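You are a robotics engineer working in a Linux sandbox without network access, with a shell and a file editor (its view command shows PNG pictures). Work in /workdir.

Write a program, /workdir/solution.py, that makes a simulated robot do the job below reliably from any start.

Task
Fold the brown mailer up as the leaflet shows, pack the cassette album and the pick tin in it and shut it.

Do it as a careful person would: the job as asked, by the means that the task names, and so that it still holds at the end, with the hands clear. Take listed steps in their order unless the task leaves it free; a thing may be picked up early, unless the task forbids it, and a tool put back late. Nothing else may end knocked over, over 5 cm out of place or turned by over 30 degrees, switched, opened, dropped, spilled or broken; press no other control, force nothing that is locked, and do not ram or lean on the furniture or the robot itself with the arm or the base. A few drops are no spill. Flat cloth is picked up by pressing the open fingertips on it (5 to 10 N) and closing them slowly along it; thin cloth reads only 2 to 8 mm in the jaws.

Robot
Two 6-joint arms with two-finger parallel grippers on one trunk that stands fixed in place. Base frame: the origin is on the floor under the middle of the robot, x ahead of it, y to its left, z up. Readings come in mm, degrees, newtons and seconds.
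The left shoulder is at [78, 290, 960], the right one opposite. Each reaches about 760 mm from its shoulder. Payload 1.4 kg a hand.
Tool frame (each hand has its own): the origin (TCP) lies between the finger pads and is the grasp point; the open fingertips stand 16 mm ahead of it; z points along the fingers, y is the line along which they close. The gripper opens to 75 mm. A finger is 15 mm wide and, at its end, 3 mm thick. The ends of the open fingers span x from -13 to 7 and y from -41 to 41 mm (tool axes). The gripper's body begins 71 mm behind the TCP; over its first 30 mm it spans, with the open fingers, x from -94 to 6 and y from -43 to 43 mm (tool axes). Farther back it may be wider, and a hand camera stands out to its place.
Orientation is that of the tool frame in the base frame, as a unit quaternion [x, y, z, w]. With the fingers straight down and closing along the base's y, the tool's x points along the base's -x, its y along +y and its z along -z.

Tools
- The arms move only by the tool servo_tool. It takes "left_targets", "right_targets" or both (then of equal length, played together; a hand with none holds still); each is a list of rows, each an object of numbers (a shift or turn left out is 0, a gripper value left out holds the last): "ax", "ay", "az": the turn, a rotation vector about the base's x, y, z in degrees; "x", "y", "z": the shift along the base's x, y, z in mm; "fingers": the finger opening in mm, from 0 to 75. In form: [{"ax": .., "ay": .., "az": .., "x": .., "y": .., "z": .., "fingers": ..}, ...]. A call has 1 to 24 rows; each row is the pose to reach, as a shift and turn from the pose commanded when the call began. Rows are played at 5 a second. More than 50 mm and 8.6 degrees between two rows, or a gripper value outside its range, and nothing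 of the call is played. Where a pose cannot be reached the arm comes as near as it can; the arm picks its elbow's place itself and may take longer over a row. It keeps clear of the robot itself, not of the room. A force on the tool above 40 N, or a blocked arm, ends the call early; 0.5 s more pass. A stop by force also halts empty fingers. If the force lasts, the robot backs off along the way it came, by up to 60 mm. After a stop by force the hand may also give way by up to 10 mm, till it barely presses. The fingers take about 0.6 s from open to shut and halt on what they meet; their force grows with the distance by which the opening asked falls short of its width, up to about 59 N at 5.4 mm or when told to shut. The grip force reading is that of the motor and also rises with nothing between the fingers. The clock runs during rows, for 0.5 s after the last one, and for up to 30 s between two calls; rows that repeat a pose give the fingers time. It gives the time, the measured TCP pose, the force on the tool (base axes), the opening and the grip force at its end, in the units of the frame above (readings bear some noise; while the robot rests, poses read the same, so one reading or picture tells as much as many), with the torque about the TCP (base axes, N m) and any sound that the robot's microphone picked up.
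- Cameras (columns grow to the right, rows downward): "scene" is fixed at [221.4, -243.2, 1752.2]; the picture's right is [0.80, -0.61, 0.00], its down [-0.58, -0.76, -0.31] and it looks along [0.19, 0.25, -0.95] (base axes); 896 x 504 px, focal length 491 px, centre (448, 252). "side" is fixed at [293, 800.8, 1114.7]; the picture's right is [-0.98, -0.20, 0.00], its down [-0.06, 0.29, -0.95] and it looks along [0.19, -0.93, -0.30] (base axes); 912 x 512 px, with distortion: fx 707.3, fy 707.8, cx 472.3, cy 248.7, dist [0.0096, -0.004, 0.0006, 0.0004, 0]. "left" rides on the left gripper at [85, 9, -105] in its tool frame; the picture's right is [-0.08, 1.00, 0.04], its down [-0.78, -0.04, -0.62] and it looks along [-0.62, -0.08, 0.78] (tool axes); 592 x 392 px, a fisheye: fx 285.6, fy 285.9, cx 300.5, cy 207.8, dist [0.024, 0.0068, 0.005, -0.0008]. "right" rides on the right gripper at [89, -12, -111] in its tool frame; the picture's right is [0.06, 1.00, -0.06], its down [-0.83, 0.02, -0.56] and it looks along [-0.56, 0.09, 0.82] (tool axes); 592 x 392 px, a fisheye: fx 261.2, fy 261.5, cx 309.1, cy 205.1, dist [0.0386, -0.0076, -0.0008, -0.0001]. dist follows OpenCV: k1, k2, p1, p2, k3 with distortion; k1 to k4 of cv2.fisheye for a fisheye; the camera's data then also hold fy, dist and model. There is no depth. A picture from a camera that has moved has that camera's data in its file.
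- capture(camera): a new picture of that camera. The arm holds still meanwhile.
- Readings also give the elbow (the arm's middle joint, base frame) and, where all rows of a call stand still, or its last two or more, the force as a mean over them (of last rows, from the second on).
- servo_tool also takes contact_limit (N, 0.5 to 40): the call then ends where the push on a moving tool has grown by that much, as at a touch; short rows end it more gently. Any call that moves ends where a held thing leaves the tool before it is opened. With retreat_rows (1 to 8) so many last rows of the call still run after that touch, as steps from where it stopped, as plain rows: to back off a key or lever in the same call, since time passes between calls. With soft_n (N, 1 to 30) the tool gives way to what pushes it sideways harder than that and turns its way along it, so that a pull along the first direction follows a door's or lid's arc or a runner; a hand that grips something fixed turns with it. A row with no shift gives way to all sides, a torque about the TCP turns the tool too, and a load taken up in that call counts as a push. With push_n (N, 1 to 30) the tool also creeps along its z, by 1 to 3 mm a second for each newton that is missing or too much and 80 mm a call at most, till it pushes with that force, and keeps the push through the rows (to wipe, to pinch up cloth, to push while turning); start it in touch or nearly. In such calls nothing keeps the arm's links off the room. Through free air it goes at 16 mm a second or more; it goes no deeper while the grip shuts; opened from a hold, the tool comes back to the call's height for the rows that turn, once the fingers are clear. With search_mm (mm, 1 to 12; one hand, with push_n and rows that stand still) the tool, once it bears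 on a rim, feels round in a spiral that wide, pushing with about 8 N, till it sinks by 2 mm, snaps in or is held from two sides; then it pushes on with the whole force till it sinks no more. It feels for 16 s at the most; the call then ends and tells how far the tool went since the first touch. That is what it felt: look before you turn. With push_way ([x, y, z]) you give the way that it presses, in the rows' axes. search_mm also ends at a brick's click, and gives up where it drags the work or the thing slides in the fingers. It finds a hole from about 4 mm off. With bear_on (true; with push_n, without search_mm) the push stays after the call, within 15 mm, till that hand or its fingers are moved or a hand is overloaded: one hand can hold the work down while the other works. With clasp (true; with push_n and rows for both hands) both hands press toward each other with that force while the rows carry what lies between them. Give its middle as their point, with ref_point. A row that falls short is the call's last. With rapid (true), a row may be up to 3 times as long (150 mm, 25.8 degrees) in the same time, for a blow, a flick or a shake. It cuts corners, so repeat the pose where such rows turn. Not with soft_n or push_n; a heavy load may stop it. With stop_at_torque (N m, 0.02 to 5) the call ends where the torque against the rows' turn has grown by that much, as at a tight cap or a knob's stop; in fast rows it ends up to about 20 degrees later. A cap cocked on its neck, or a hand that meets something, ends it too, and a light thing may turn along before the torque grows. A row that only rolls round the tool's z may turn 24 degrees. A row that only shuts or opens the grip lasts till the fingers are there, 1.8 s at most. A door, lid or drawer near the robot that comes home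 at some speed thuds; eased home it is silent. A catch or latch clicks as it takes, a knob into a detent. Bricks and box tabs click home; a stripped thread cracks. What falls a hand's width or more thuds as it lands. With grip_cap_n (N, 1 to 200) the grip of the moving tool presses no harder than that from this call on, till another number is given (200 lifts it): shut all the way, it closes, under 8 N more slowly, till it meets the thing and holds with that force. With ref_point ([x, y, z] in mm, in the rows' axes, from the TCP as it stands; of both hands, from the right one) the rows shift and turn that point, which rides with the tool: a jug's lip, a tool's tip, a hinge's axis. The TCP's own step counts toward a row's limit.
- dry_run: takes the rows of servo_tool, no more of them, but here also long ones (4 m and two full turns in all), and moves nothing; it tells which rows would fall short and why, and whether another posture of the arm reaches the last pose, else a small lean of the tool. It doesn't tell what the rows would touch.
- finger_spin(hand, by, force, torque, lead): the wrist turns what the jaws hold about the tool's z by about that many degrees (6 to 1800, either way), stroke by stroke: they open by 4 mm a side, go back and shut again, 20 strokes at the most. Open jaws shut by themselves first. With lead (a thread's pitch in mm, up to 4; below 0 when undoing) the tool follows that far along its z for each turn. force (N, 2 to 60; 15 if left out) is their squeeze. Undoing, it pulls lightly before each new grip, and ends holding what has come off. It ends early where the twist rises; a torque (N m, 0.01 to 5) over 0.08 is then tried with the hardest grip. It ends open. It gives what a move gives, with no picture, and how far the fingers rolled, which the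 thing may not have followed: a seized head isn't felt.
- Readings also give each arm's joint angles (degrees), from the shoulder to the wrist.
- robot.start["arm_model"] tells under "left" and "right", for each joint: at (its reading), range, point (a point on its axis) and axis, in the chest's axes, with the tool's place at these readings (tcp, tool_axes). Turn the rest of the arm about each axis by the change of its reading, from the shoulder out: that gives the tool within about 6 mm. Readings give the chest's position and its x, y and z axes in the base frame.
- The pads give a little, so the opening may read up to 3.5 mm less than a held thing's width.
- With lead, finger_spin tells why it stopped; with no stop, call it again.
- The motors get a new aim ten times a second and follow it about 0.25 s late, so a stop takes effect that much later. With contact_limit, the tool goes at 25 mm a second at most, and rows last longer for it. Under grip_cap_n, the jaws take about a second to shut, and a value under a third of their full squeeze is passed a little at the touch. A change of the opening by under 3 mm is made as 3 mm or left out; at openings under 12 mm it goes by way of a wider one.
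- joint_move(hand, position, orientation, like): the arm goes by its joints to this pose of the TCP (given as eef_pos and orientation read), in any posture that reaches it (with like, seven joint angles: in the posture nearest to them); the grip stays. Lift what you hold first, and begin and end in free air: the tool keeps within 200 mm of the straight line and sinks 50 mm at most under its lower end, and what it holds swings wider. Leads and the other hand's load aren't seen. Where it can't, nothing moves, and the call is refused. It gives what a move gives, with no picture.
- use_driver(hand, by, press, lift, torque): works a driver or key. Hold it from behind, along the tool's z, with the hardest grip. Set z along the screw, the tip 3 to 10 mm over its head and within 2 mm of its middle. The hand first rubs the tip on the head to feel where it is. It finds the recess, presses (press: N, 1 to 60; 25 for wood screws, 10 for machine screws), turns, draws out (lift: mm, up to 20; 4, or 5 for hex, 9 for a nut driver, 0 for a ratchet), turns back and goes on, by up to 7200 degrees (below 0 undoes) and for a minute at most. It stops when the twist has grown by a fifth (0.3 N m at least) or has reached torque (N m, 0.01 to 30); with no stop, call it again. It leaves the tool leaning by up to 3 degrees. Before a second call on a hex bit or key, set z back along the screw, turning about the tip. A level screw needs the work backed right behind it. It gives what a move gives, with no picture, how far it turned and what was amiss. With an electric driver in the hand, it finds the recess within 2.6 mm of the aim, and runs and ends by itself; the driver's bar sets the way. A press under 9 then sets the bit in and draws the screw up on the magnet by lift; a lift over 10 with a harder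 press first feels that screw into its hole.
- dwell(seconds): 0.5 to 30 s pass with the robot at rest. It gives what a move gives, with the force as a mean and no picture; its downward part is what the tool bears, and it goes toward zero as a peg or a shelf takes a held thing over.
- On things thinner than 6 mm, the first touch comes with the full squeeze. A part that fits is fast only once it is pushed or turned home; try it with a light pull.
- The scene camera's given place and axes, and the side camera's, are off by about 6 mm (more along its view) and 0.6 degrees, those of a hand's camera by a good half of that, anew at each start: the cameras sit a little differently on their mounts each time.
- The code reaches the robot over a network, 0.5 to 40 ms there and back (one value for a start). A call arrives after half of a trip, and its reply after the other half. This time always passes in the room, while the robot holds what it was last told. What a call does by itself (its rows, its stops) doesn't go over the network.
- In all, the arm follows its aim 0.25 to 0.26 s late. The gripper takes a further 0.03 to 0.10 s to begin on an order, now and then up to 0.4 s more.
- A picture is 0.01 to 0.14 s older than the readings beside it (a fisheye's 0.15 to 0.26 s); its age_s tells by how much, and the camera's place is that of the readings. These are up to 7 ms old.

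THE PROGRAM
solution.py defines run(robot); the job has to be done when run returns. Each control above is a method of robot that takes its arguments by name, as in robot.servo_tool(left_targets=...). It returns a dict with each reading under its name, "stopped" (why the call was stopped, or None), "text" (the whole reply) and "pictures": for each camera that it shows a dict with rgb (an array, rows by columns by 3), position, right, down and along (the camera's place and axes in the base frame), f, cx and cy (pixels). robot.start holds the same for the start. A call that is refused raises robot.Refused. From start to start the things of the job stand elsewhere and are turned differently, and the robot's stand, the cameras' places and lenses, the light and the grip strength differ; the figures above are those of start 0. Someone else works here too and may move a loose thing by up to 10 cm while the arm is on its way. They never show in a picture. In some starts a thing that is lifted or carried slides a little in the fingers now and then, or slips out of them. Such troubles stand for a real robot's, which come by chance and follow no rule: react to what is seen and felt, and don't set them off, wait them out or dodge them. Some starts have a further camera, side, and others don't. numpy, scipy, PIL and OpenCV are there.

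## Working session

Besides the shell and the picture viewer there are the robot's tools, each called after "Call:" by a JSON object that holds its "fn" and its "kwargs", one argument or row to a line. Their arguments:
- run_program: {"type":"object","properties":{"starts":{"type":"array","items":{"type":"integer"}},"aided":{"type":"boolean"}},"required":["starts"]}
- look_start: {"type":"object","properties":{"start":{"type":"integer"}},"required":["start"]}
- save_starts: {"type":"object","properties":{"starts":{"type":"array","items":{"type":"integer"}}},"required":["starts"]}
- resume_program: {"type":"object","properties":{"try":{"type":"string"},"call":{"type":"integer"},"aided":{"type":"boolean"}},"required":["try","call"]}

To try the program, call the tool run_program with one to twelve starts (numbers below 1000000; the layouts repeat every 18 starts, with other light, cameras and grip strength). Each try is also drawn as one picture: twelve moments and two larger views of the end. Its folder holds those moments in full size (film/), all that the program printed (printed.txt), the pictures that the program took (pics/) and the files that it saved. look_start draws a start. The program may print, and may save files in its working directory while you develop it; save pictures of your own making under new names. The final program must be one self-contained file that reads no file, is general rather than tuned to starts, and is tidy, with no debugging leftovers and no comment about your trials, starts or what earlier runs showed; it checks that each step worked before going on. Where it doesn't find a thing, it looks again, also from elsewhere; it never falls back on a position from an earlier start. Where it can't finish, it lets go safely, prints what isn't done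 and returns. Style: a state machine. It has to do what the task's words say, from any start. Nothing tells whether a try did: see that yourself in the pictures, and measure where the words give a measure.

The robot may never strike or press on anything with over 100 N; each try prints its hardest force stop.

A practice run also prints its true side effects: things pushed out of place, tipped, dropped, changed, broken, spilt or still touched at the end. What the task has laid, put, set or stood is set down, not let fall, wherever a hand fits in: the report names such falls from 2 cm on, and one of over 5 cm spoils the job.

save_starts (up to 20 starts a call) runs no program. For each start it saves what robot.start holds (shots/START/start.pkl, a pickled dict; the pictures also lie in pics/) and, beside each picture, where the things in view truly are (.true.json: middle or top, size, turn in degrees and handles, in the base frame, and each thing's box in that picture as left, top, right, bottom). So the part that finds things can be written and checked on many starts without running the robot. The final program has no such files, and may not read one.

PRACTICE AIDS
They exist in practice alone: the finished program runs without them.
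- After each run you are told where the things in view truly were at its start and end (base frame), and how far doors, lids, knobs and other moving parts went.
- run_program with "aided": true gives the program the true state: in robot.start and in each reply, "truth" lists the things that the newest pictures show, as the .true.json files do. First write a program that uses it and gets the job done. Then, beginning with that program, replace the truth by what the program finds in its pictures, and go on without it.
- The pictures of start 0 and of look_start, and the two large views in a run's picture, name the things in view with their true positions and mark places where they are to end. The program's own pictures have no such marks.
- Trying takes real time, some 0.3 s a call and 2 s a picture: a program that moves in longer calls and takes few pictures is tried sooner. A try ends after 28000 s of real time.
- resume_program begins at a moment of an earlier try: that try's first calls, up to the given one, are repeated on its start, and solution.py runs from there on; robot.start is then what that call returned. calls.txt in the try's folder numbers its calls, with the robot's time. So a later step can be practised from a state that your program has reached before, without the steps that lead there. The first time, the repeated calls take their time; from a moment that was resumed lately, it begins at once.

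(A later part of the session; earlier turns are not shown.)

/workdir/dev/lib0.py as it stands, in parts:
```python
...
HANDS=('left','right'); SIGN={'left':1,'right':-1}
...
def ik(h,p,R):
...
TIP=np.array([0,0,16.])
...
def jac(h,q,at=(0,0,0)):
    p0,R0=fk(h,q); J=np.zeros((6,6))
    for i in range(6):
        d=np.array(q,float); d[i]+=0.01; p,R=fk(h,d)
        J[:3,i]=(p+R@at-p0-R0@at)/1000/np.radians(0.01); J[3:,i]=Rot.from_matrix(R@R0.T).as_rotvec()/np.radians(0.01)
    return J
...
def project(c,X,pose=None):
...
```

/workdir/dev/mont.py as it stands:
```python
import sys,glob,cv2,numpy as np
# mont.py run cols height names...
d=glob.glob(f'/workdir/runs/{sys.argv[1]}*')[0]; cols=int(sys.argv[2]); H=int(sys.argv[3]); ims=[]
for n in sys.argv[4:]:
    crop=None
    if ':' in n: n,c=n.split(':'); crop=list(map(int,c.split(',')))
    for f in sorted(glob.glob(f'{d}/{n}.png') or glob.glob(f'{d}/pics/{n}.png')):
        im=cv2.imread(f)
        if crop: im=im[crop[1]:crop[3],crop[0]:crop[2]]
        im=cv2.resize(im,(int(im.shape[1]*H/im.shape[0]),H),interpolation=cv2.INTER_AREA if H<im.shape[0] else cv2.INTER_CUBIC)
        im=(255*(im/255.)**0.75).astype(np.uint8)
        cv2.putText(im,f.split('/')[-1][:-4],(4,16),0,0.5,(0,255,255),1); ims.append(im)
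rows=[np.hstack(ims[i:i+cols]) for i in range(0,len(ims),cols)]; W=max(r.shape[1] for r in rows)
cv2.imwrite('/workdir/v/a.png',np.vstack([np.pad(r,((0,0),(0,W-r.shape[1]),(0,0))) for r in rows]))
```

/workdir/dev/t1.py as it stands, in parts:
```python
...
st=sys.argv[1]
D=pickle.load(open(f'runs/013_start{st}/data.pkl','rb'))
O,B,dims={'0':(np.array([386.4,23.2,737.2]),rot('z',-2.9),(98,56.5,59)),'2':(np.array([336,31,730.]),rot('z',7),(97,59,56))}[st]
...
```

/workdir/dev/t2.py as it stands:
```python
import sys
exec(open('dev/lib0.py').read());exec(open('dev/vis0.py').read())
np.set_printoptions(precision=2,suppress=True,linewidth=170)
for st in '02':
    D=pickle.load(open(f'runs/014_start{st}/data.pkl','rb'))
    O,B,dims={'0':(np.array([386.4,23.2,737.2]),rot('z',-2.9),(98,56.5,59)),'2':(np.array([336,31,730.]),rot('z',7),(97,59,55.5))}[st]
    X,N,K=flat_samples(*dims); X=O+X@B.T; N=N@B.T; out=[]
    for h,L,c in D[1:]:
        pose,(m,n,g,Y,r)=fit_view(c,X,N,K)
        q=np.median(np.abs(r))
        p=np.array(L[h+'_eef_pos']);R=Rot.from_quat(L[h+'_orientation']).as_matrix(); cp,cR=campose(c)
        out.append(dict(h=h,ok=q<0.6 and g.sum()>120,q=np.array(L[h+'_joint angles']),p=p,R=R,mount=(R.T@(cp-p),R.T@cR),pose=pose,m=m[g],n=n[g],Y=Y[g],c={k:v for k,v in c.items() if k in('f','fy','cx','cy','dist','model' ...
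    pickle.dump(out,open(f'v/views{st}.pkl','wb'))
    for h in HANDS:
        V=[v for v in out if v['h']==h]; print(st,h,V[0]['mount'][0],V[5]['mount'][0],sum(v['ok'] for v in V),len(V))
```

Call:
{"fn": "run_program", "kwargs": {
  "starts": [0,2],
  "aided": true
}}

```text
start 0: the program ran to its end; ended at 249 s after 162 calls; force stops 0; side effects: none; picture: runs/014_start0/film.png
truly, at the start (base frame, mm): brown mailer middle [386.0, 23.0, 739.0], turned -93.0 degrees; cassette album middle [509.0, 304.0, 771.0], turned -88.0 degrees; brown mailer inside top [390.0, 23.0, 740.0], turned -93.0 degrees; pick tin middle [470.0, -324.0, 746.0], turned 140.0 degrees; brown mailer left front ear middle [308.0, 147.0, 739.0], turned to -0.0 degrees (shut 90.0, open 0.0); brown mailer left outer wall middle [393.0, 151.0, 739.0], turned to -0.0 degrees (shut 90.0, open 0.0); brown mailer left wall top middle [394.0, 183.0, 739.0], turned to 0.0 degrees (shut 90.0, open 0.0); brown mailer front wall middle [301.0, 27.0, 739.0], turned to 0.0 degrees (shut 90.0, open 0.0); brown mailer left inner wall middle [396.0, 215.0, 739.0], turned to 0.0 degrees (shut 90.0, open 0.0); brown mailer left back ear middle [477.0, 139.0, 739.0], turned to 0.0 degrees (shut 90.0, open 0.0); brown mailer back wall middle [472.0, 19.0, 739.0], turned to -0.0 degrees (shut 90.0, open 0.0); brown mailer right front ear middle [296.0, -93.0, 739.0], turned to -0.0 degrees (shut 90.0, open 0.0); brown mailer right outer wall middle [380.0, -104.0, 739.0], turned to -0.0 degrees (shut 90.0, open 0.0); brown mailer left lid wing middle [562.0, 123.0, 739.0], turned to 0.0 degrees (shut 90.0, open 0.0); brown mailer lid middle [556.0, 15.0, 739.0], turned to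 -0.0 degrees (shut 90.0, open 0.0); brown mailer right wall top middle [378.0, -137.0, 739.0], turned to 0.0 degrees (shut 90.0, open 0.0)
truly, at the end (base frame, mm): brown mailer middle [386.0, 23.0, 739.0], turned -93.0 degrees; cassette album middle [509.0, 304.0, 771.0], turned -88.0 degrees; brown mailer inside top [390.0, 23.0, 740.0], turned -93.0 degrees; pick tin middle [470.0, -324.0, 746.0], turned 140.0 degrees; brown mailer left inner wall middle [396.0, 215.0, 739.0], turned to 0.0 degrees (shut 90.0, open 0.0); brown mailer right inner wall middle [377.0, -169.0, 739.0], turned to 0.0 degrees (shut 90.0, open 0.0); brown mailer left wall top middle [394.0, 183.0, 739.0], turned to 0.0 degrees (shut 90.0, open 0.0); brown mailer left front ear middle [308.0, 147.0, 739.0], turned to -0.0 degrees (shut 90.0, open 0.0); brown mailer left outer wall middle [393.0, 151.0, 739.0], turned to -0.0 degrees (shut 90.0, open 0.0); brown mailer right wall top middle [378.0, -137.0, 739.0], turned to 0.0 degrees (shut 90.0, open 0.0); brown mailer right front ear middle [296.0, -93.0, 739.0], turned to -0.0 degrees (shut 90.0, open 0.0); brown mailer right outer wall middle [380.0, -104.0, 739.0], turned to -0.0 degrees (shut 90.0, open 0.0); brown mailer left back ear middle [477.0, 139.0, 739.0], turned to 0.0 degrees (shut 90.0, open 0.0); brown mailer right back ear middle [465.0, -101.0, 739.0], turned to 0.0 degrees (shut 90.0, open 0.0); brown mailer front wall middle [301.0, 27.0, 739.0], turned to 0.0 degrees (shut 90.0, open 0.0)
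truly, parts that move: brown mailer left front ear turns from 90 (shut) to 0 (open) degrees: -0 at the start, -0 to -0 on the way, -0 at the end; brown mailer left outer wall turns from 90 (shut) to 0 (open) degrees: -0 at the start, -0 to -0 on the way, -0 at the end; brown mailer left wall top turns from 90 (shut) to 0 (open) degrees: 0 at the start, 0 to 0 on the way, 0 at the end; brown mailer front wall turns from 90 (shut) to 0 (open) degrees: 0 at the start, 0 to 0 on the way, 0 at the end; brown mailer left inner wall turns from 90 (shut) to 0 (open) degrees: 0 at the start, 0 to 0 on the way, 0 at the end; brown mailer left back ear turns from 90 (shut) to 0 (open) degrees: 0 at the start, 0 to 0 on the way, 0 at the end; brown mailer back wall turns from 90 (shut) to 0 (open) degrees: -0 at the start, -0 to -0 on the way, -0 at the end; brown mailer right front ear turns from 90 (shut) to 0 (open) degrees: -0 at the start, -0 to -0 on the way, -0 at the end

start 2: the program ran to its end; ended at 249 s after 164 calls; force stops 0; side effects: none; picture: runs/014_start2/film.png
truly, at the start (base frame, mm): brown mailer middle [336.0, 31.0, 732.0], turned -83.0 degrees; cassette album middle [438.0, 333.0, 764.0], turned -77.0 degrees; brown mailer inside top [340.0, 31.0, 733.0], turned -83.0 degrees; pick tin middle [485.0, -270.0, 738.0], turned -80.0 degrees; brown mailer left inner wall middle [312.0, 216.0, 732.0], turned to 0.0 degrees (shut 90.0, open 0.0); brown mailer left wall top middle [316.0, 185.0, 732.0], turned to 0.0 degrees (shut 90.0, open 0.0); brown mailer right inner wall middle [360.0, -154.0, 732.0], turned to 0.0 degrees (shut 90.0, open 0.0); brown mailer left outer wall middle [320.0, 155.0, 732.0], turned to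 -0.0 degrees (shut 90.0, open 0.0); brown mailer left front ear middle [236.0, 139.0, 732.0], turned to -0.0 degrees (shut 90.0, open 0.0); brown mailer right wall top middle [356.0, -123.0, 732.0], turned to 0.0 degrees (shut 90.0, open 0.0); brown mailer left back ear middle [405.0, 161.0, 732.0], turned to 0.0 degrees (shut 90.0, open 0.0); brown mailer right front ear middle [267.0, -99.0, 732.0], turned to -0.0 degrees (shut 90.0, open 0.0); brown mailer right outer wall middle [352.0, -93.0, 732.0], turned to -0.0 degrees (shut 90.0, open 0.0)
truly, at the end (base frame, mm): brown mailer middle [336.0, 31.0, 732.0], turned -83.0 degrees; cassette album middle [438.0, 333.0, 764.0], turned -77.0 degrees; brown mailer inside top [340.0, 31.0, 733.0], turned -83.0 degrees; pick tin middle [485.0, -270.0, 738.0], turned -80.0 degrees; brown mailer left inner wall middle [312.0, 216.0, 732.0], turned to 0.0 degrees (shut 90.0, open 0.0); brown mailer left wall top middle [316.0, 185.0, 732.0], turned to 0.0 degrees (shut 90.0, open 0.0); brown mailer left outer wall middle [320.0, 155.0, 732.0], turned to -0.0 degrees (shut 90.0, open 0.0); brown mailer right inner wall middle [360.0, -154.0, 732.0], turned to 0.0 degrees (shut 90.0, open 0.0); brown mailer left front ear middle [236.0, 139.0, 732.0], turned to -0.0 degrees (shut 90.0, open 0.0); brown mailer left back ear middle [405.0, 161.0, 732.0], turned to 0.0 degrees (shut 90.0, open 0.0); brown mailer right wall top middle [356.0, -123.0, 732.0], turned to 0.0 degrees (shut 90.0, open 0.0); brown mailer right front ear middle [267.0, -99.0, 732.0], turned to -0.0 degrees (shut 90.0, open 0.0); brown mailer right outer wall middle [352.0, -93.0, 732.0], turned to -0.0 degrees (shut 90.0, open 0.0); brown mailer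 left lid wing middle [494.0, 158.0, 732.0], turned to 0.0 degrees (shut 90.0, open 0.0); brown mailer right back ear middle [436.0, -77.0, 732.0], turned to 0.0 degrees (shut 90.0, open 0.0)
truly, parts that move: brown mailer left inner wall turns from 90 (shut) to 0 (open) degrees: 0 at the start, 0 to 0 on the way, 0 at the end; brown mailer left wall top turns from 90 (shut) to 0 (open) degrees: 0 at the start, 0 to 0 on the way, 0 at the end; brown mailer right inner wall turns from 90 (shut) to 0 (open) degrees: 0 at the start, 0 to 0 on the way, 0 at the end; brown mailer left outer wall turns from 90 (shut) to 0 (open) degrees: -0 at the start, -0 to -0 on the way, -0 at the end; brown mailer left front ear turns from 90 (shut) to 0 (open) degrees: -0 at the start, -0 to -0 on the way, -0 at the end; brown mailer right wall top turns from 90 (shut) to 0 (open) degrees: 0 at the start, 0 to 0 on the way, 0 at the end; brown mailer left back ear turns from 90 (shut) to 0 (open) degrees: 0 at the start, 0 to 0 on the way, 0 at the end; brown mailer right front ear turns from 90 (shut) to 0 (open) degrees: -0 at the start, -0 to -0 on the way, -0 at the end
```

```bash
cd /workdir; sed -i 's/013_start/014_start/' dev/t2.py && python3 dev/t2.py && python3 dev/t3.py
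```

```text
0 left [  84.89    8.5  -104.85] [  84.98    8.68 -105.07] 31 39
0 right [  89.14  -11.91 -110.49] [  88.95  -11.84 -110.64] 39 39
2 left [  81.25    4.87 -105.89] [  80.87    4.73 -106.02] 29 40
2 right [  85.65   -7.04 -106.56] [  85.86   -6.64 -106.68] 30 39
0 left off px 1.06 rms [1.23 1.93 1.55 0.44 0.37 0.32]
[[ 7.51  1.2  -6.61 -1.   -0.63  0.02]
 [ 1.36  0.59 -0.16 -2.05  1.69 -1.92]]
0 left off+grav px 0.85 rms [1.01 1.89 1.21 0.42 0.28 0.27]
0 left off+gravsign px 0.92 rms [1.16 1.97 1.34 0.47 0.35 0.25]
0 left off+dir px 0.99 rms [1.06 1.92 1.55 0.47 0.36 0.25]
0 left off+gain px 0.85 rms [1.03 1.75 1.04 0.37 0.28 0.3 ]
0 left off+grav+sign px 0.86 rms [1.01 1.88 1.21 0.43 0.28 0.26]
[[ 6.22  1.98 -4.25 -0.87  0.02  0.01]
 [ 1.33 -0.86  0.66 -2.61  1.65 -1.91]
 [ 0.    0.63 -0.35  0.48  2.67 -0.48]
 [ 0.   -0.86  0.66 -0.01 -0.11  0.08]]
0 left all px 0.79 rms [0.81 1.5  0.97 0.42 0.26 0.25]
0 right off px 0.98 rms [0.94 1.44 1.   0.27 0.33 0.28]
[[-4.37 -3.11  0.77 -0.15  0.4   0.42]
 [-1.43  0.31  0.71 -0.24 -2.14  0.53]]
0 right off+grav px 0.85 rms [0.77 1.32 0.84 0.32 0.26 0.26]
0 right off+gravsign px 0.89 rms [0.84 1.4  0.92 0.31 0.28 0.28]
0 right off+dir px 0.91 rms [0.95 1.22 1.01 0.23 0.33 0.28]
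0 right off+gain px 0.87 rms [0.86 1.17 0.83 0.31 0.26 0.25]
0 right off+grav+sign px 0.85 rms [0.78 1.31 0.83 0.32 0.26 0.26]
[[-4.59 -3.56  3.42 -0.13  0.62  0.21]
 [-1.51 -0.42  0.46 -0.27 -2.25  0.66]
 [ 0.    0.28  0.12  1.14  0.68 -0.28]
 [-0.   -0.42  0.46 -0.04  0.02  0.1 ]]
0 right all px 0.77 rms [0.8  1.18 0.72 0.28 0.24 0.26]
2 left off px 1.22 rms [1.94 3.66 1.61 0.68 0.37 0.39]
[[-8.62  9.46  3.09  0.35  0.37 -0.11]
 [-0.27  0.4  -0.33  1.76  0.75 -3.92]]
2 left off+grav px 0.95 rms [1.26 2.9  1.09 0.59 0.32 0.26]
2 left off+gravsign px 1.0 rms [1.7  3.17 1.11 0.66 0.29 0.3 ]
2 left off+dir px 1.11 rms [1.95 2.63 1.34 0.54 0.39 0.41]
2 left off+gain px 0.89 rms [1.09 2.07 1.36 0.56 0.41 0.45]
2 left off+grav+sign px 0.94 rms [1.26 2.88 1.13 0.61 0.34 0.25]
[[-6.02  7.52  6.06  0.61 -0.15 -0.12]
 [-0.38  0.52 -1.09  3.36  1.05 -4.25]
 [ 0.   -0.05  0.31  2.93 -1.24  0.57]
 [ 0.    0.52 -1.09 -0.08  0.17 -0.27]]
2 left all px 0.71 rms [0.93 1.6  1.26 0.49 0.41 0.38]
2 right off px 1.17 rms [1.47 2.15 1.74 0.47 0.4  0.32]
[[-4.2  -0.35 -1.96 -0.72  0.02  0.15]
 [-0.14  1.85 -1.7   2.39  3.29  4.28]]
2 right off+grav px 0.79 rms [0.92 1.75 1.09 0.48 0.26 0.24]
2 right off+gravsign px 1.01 rms [1.19 1.99 1.36 0.52 0.31 0.32]
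2 right off+dir px 0.93 rms [1.28 1.84 1.6  0.45 0.3  0.31]
2 right off+gain px 0.82 rms [1.04 1.42 1.06 0.48 0.26 0.27]
2 right off+grav+sign px 0.77 rms [0.88 1.7  1.08 0.46 0.26 0.23]
[[-3.25 -0.48  2.61 -0.57  0.15  0.14]
 [-0.15  0.91 -1.06  2.74  3.18  4.18]
 [-0.   -0.36  0.36  2.05  0.99 -1.43]
 [-0.    0.91 -1.06 -0.13  0.02  0.14]]
2 right all px 0.71 rms [0.9  1.26 0.99 0.39 0.25 0.25]
```

```bash
cd /workdir
cat > dev/t4.py <<'E'
import sys
exec(open('dev/lib0.py').read());exec(open('dev/vis0.py').read())
np.set_printoptions(precision=2,suppress=True,linewidth=170)
for st in '02':
  out=pickle.load(open(f'v/views{st}.pkl','rb'))
  for h in ['right']:
    V=[v for v in out if v['h']==h]
    for i,v in enumerate(V): v['d']=(v['q']-V[i-1]['q'])
    hp=[v for v in V if sum(np.linalg.norm(v['p']-w['p'])<8 for w in V)>4]
    for v in hp:
        t=v['mount'][1].T@(TIP-v['mount'][0])
        print(st,h,v['ok'],v['pose'][0]+v['pose'][1]@t-v['p']-v['R']@TIP,np.degrees(Rot.from_matrix(v['pose'][1]@(v['R']@v['mount'][1]).T).as_rotvec()),v['d'].round()[[0,1,3,4,5,6]])
tiles=[]
for st in '02':
  D=pickle.load(open(f'runs/014_start{st}/data.pkl','rb'))
  if st=='0': print({k:v for k,v in D[1][2].items() if k!='rgb'})
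  for h in HANDS:
    row=[]
    for g in(75,0):
        S=[(L,c) for hh,L,c in D[1:] if hh==h and abs(L[h+'_finger_gap']-g)<3]
        im=np.median([c['rgb'] for L,c in S],0).astype(np.uint8); L,c=S[0]
        p=np.array(L[h+'_eef_pos']);R=Rot.from_quat(L[h+'_orientation']).as_matrix()
        for sg in ((-1,1) if g else (0,)):
            a=project(c,p+R@[3,sg*g/2,10]).astype(int)-[30,25]; Z=6
            t=cv2.resize(im[a[1]:a[1]+50,a[0]:a[0]+60],None,fx=Z,fy=Z,interpolation=cv2.INTER_CUBIC); t=(255*(t/255.)**.6).astype(np.uint8)
            for x in(-13,0,7):
                for y in (0,3): 
                    q=(project(c,p+R@[x,sg*(g/2+y),16])-a+.5)*Z; cv2.circle(t,tuple(map(int,q)),2,(255,0,0) if x==7 else (0,255,0),-1)
            row.append(t)
    tiles.append(np.hstack(row))
cv2.imwrite('v/a.png',np.vstack(tiles)[:,:,::-1])
E
python3 dev/t4.py
```

```text
0 right True [ 4.01 -4.65 -5.32] [ 0.66  2.34 -1.54] [ -3. -13.  29. -20. -25.   9.]
0 right True [ 4.59 -5.88 -6.08] [ 0.8   2.49 -1.67] [ 12.  -2. -15.  14.  17. -42.]
0 right True [ 3.49 -4.95 -6.58] [ 0.64  2.33 -1.54] [ 15. -16.  36. -33.  -3. -21.]
0 right True [ 4.94 -5.67 -5.42] [ 0.79  2.42 -1.69] [  8.   3.  -8.  -9.  16. -38.]
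0 right True [ 3.45 -4.32 -5.45] [ 0.77  2.25 -1.42] [ -2.   0.   2. -22. -33. -41.]
0 right True [ 3.95 -4.63 -5.21] [ 0.75  2.27 -1.53] [ -3.   4. -13.  28. -20. -45.]
0 right True [ 5.28 -5.92 -5.33] [ 0.79  2.33 -1.77] [  5.  17. -29.  11.  -4. -20.]
0 right True [ 4.82 -5.58 -5.77] [ 0.74  2.35 -1.64] [-18.  -8.  14. -16. -43. -21.]
2 right True [ 4.84 -6.11 -3.48] [-3.45  1.01 -4.7 ] [18.  3. -1. 12. 20.  3.]
2 right True [ 4.03 -5.84 -4.6 ] [-3.7   1.15 -4.95] [  5.  -1. -12.   6.  19. -38.]
2 right True [ 5.44 -6.11 -3.64] [-3.51  1.01 -4.79] [  4.   5. -19.   7.  -4.  28.]
2 right True [ 5.25 -5.87 -4.05] [-3.38  1.15 -4.81] [ 13.  15. -38.  47.   2. -50.]
2 right True [ 4.83 -5.94 -3.48] [-3.62  0.78 -4.77] [-17.  14. -41.  34. -28.  22.]
2 right True [ 4.17 -5.67 -3.17] [-3.67  0.92 -4.87] [-10.  24. -38.  42.  -9.  -9.]
2 right True [ 3.9  -5.21 -4.64] [-3.54  1.19 -4.46] [  6.  -1.  12. -11.  17.  11.]
2 right True [ 4.36 -5.8  -4.3 ] [-3.57  1.08 -4.86] [  7. -12.  13.  15.   3. -33.]
{'position': array([329.9, 146.7, 918.9]), 'right': array([ 0.84,  0.53, -0.13]), 'down': array([ 0.4 , -0.43,  0.81]), 'along': array([ 0.37, -0.74, -0.57]), 'f': 285.6, 'cx': 300.5, 'cy': 207.8, 'fy': 285.9, 'dist': array([ 0.02,  0.01,  0.01, -0.  ]), 'model': 'fisheye', 'age_s': 0.253}
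```

View /workdir/v/a.png

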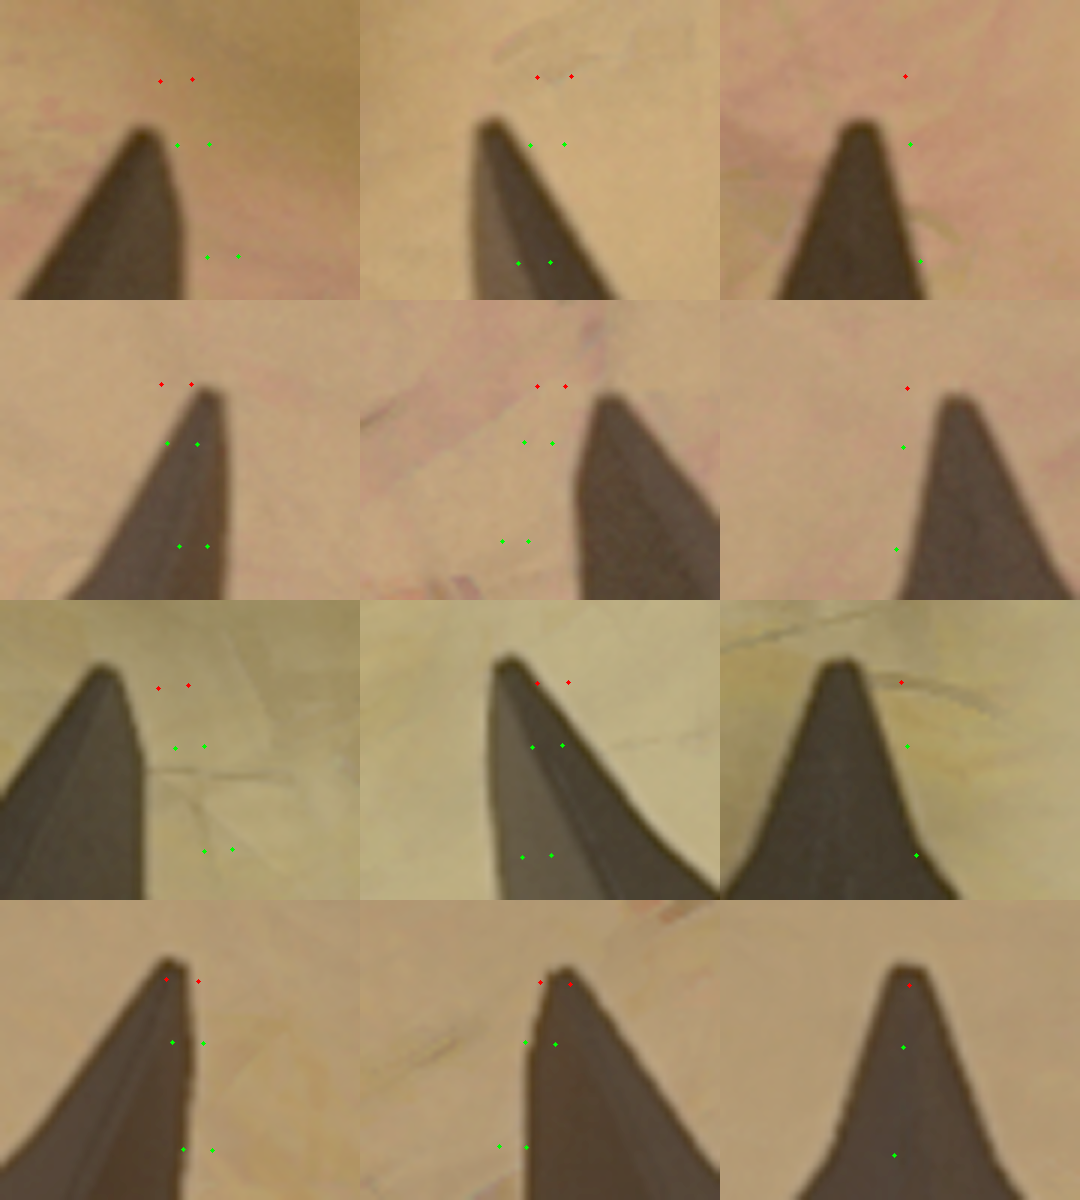

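```bash
cd /workdir && for r in 008 009 010 011 012; do echo $r $(ls runs/${r}_start0/pics | grep png | sed 's/.png//' | tr '\n' ' '); done; tail -12 runs/012_start0/log.txt | cut -c1-150; cat dev/e2.py
```

```text
008 000_left 000_right 000_scene 000_side 008_right 055_side
009 000_left 000_right 000_scene 000_side 065_side
010
011 047_side 053_side 076_side 089_side
012 090_side
89 arc150 r:[-4.3 -134.8 19.7] F[-1.9 -0.6 2.4]  riw=127 rwt=12
  wait 30 riw=127 rwt=12
91 arc12 r:[-0.3 -201.0 8.8] F[-0.1 -0.2 1.3]  riw=74 rwt=7
92 arc175 r:[-4.3 -128.0 7.8] F[-1.5 -0.1 3.2]  riw=154 rwt=12
93 arc12 r:[-0.6 -201.3 8.1] F[-0.3 0.2 0.8]  riw=82 rwt=7
94 arc175 r:[-4.4 -128.3 7.8] F[-1.6 -0.5 3.2]  riw=154 rwt=11
95 arc12 r:[-0.6 -201.2 8.3] F[0.3 -0.1 1.1]  riw=86 rwt=7
96 arc175 r:[-3.7 -128.5 8.1] F[-1.4 -0.4 3.2]  riw=154 rwt=10
  wait 30 riw=154 rwt=10
98 arc12 r:[-0.8 -201.3 7.9] F[-0.8 -0.1 0.7]  riw=93 rwt=7
  wait 30 riw=93 rwt=7
  wait 30 riw=93 rwt=7
def run(robot):
    b=Bot(robot,STATE); b.setbox([391,24,737],-94); P,F=b.P,b.F
    RR=F([0,sd(35),-cd(35)],[-1,0,0]); g=3
    def wp(v,z): return W('right',P(0,v,z-5),RR,g)
    def wait(t=1):
        b.call('dwell',seconds=t); b.log('  wait',t,b.ang())
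    def arc(a0,a1,r=36): 
        b.move(right=[wp(-165-r*cd(a),max(9,5+r*sd(a))) for a in np.linspace(a0,a1,2+abs(a1-a0)//15)],hold=2,step=12,tag=f'arc{a1}')
    b.move(right=wp(-230,12)); arc(10,12)
    for t in (0,0,0,30,30):
        arc(12,110)
        if t: wait(t)
        arc(110,12)
    for t in (0,0,30):
        arc(12,150)
        if t: wait(t)
        arc(150,12)
    for t in (0,0,30):
        arc(12,175)
        if t: wait(t)
        arc(175,12)
    wait(30); wait(30)ls: cannot access 'runs/010_start0/pics': No such file or directory
```

```bash
cd /workdir && python3 dev/mont.py 011_start0 2 450 076_side:250,150,750,450 089_side:250,150,750,450
```

```text
(no output)
```

View /workdir/v/a.png

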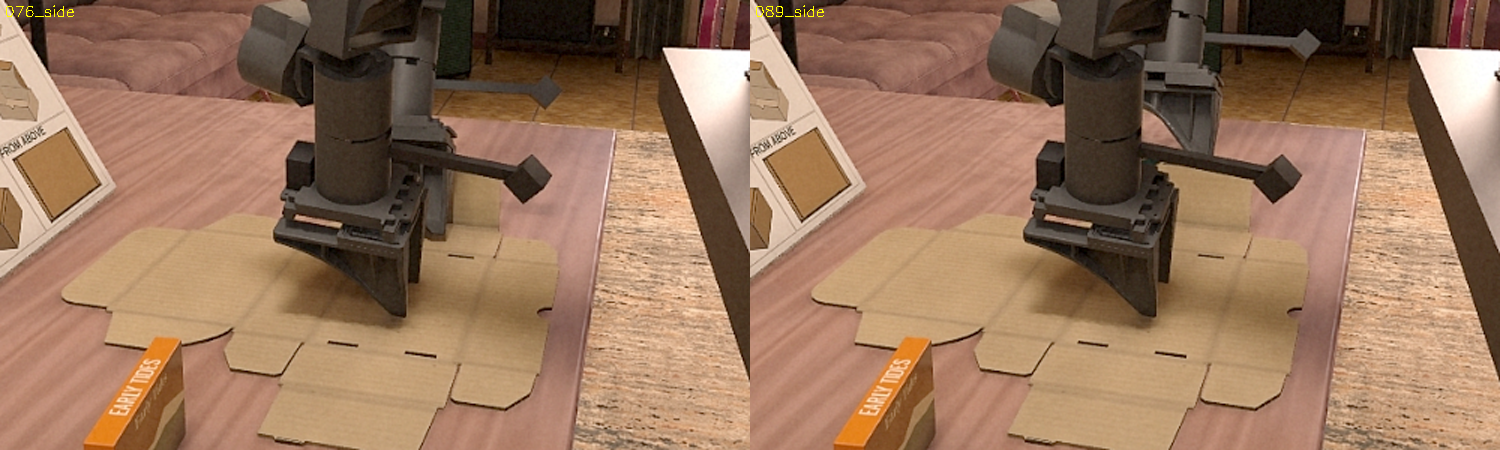

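```bash
cd /workdir && cat > dev/t5.py <<'E'
exec(open('dev/lib0.py').read())
np.set_printoptions(precision=2,suppress=True,linewidth=170)
for st in '02':
  rec=json.load(open(f'runs/014_start{st}/rec.json'))
  for h in HANDS:
    prev=None;E=[];S=[];G=[];PE=[]
    for i,r in enumerate(rec[:-1]):
        p,R=map(np.array,r['cmd'][h]); nx=np.array(rec[i+1]['cmd'][h][0])
        if np.linalg.norm(nx-p)<1e-6: continue
        if prev is not None and np.linalg.norm(np.array(rec[i-1]['cmd'][h][0])-p)<1e-6:
            q=ik(h,p,R)[0]; Rb=Rot.from_rotvec(0.1*Rot.from_matrix(prev[1]@R.T).as_rotvec()).as_matrix()@R
            d=q-ik(h,p+.1*(prev[0]-p),Rb)[0]; L=r['last']
            qr=ik(h,np.array(L[h+'_eef_pos']),Rot.from_quat(L[h+'_orientation']).as_matrix())[0]
            E.append(qr-q);S.append(d);G.append(-jac(h,q,(0,0,-100))[2]); PE.append(np.array(L[h+'_eef_pos'])-p)
        prev=(p,R)
    E=np.array(E);S=np.array(S);G=np.array(G)
    print(st,h,len(E),'pos mean',np.mean(PE,0),'sd',np.std(PE,0))
    o=[]
    for j in range(6):
        A=np.c_[np.ones(len(E)),np.tanh(S[:,j]*5),G[:,j]]; c=np.linalg.lstsq(A,E[:,j],rcond=1e-3)[0]; o.append(np.r_[c,np.std(E[:,j]),np.std(E[:,j]-A@c)])
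    print(np.array(o).T)
    if st=='2' and h=='right':
        for j in (0,2,4): k=np.argsort(S[:,j])[::2]; print(S[k,j]);print(E[k,j])
E
python3 dev/t5.py
```

```text
0 left 39 pos mean [-0.7   0.08 -0.73] sd [1.48 1.51 1.63]
[[ 0.04  0.02  0.39 -0.04 -0.02  0.02]
 [-0.02 -0.27 -0.16 -0.46 -0.46 -0.45]
 [-0.   -0.04 -1.23  1.71  1.02  0.6 ]
 [ 0.09  0.31  0.3   0.55  0.5   0.47]
 [ 0.09  0.16  0.25  0.28  0.19  0.15]]
0 right 39 pos mean [-0.69 -0.45 -0.27] sd [1.38 1.39 1.77]
[[ 0.04 -0.16  0.23 -0.02  0.07  0.02]
 [-0.02 -0.31 -0.19 -0.41 -0.44 -0.63]
 [-0.    0.17 -0.29  0.59  2.   -3.02]
 [ 0.08  0.32  0.3   0.48  0.48  0.64]
 [ 0.08  0.15  0.25  0.26  0.13  0.19]]
2 left 40 pos mean [-0.34  1.04 -0.37] sd [1.89 1.71 1.51]
[[-0.04 -0.36 -0.58 -0.02  0.04 -0.06]
 [-0.01 -0.25 -0.09 -0.31 -0.42 -0.49]
 [ 0.    0.78  3.7  -0.07  3.62 -0.19]
 [ 0.16  0.35  0.43  0.42  0.49  0.51]
 [ 0.16  0.27  0.42  0.29  0.23  0.18]]
2 right 39 pos mean [-0.2  -0.49 -0.71] sd [1.9  1.51 1.62]
[[-0.01 -0.83 -0.34  0.17  0.06  0.03]
 [-0.01 -0.32 -0.18 -0.37 -0.58 -0.54]
 [ 0.    2.73  1.15  1.09 -0.17  2.72]
 [ 0.15  0.35  0.41  0.52  0.58  0.59]
 [ 0.15  0.24  0.37  0.36  0.12  0.2 ]]
[-2.24 -1.87 -1.47 -1.22 -0.96 -0.86 -0.6  -0.39 -0.18 -0.06  0.07  0.28  0.41  0.48  0.74  1.17  1.59  1.82  3.29  3.89]
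[ 0.12  0.1  -0.11 -0.04 -0.37  0.13  0.02  0.04  0.29  0.02 -0.04 -0.18  0.07 -0.31 -0.07 -0.05  0.03 -0.15 -0.07 -0.08]
[-7.45 -5.03 -4.55 -3.97 -3.23 -1.95 -1.68 -1.06 -0.32  0.39  0.56  0.88  1.12  1.45  1.81  2.79  3.95  4.56  5.24  7.62]
[ 1.06 -0.65 -0.15 -0.16  0.47 -0.13  0.54  0.43 -0.01 -0.34 -0.28 -0.35 -0.08 -0.47 -0.15  0.19 -0.17  0.63  0.07 -0.26]
[-4.69 -3.31 -2.77 -1.87 -1.65 -1.28 -1.25 -1.16 -0.81 -0.53  0.27  0.51  1.18  1.67  1.86  2.04  2.48  2.78  2.92  5.48]
[ 0.65  0.73  0.48  0.67  0.55  0.68  0.57  0.74  0.6   0.59 -0.49 -0.34 -0.38 -0.5  -0.47 -0.74 -0.26 -0.66 -0.66 -0.75]
```

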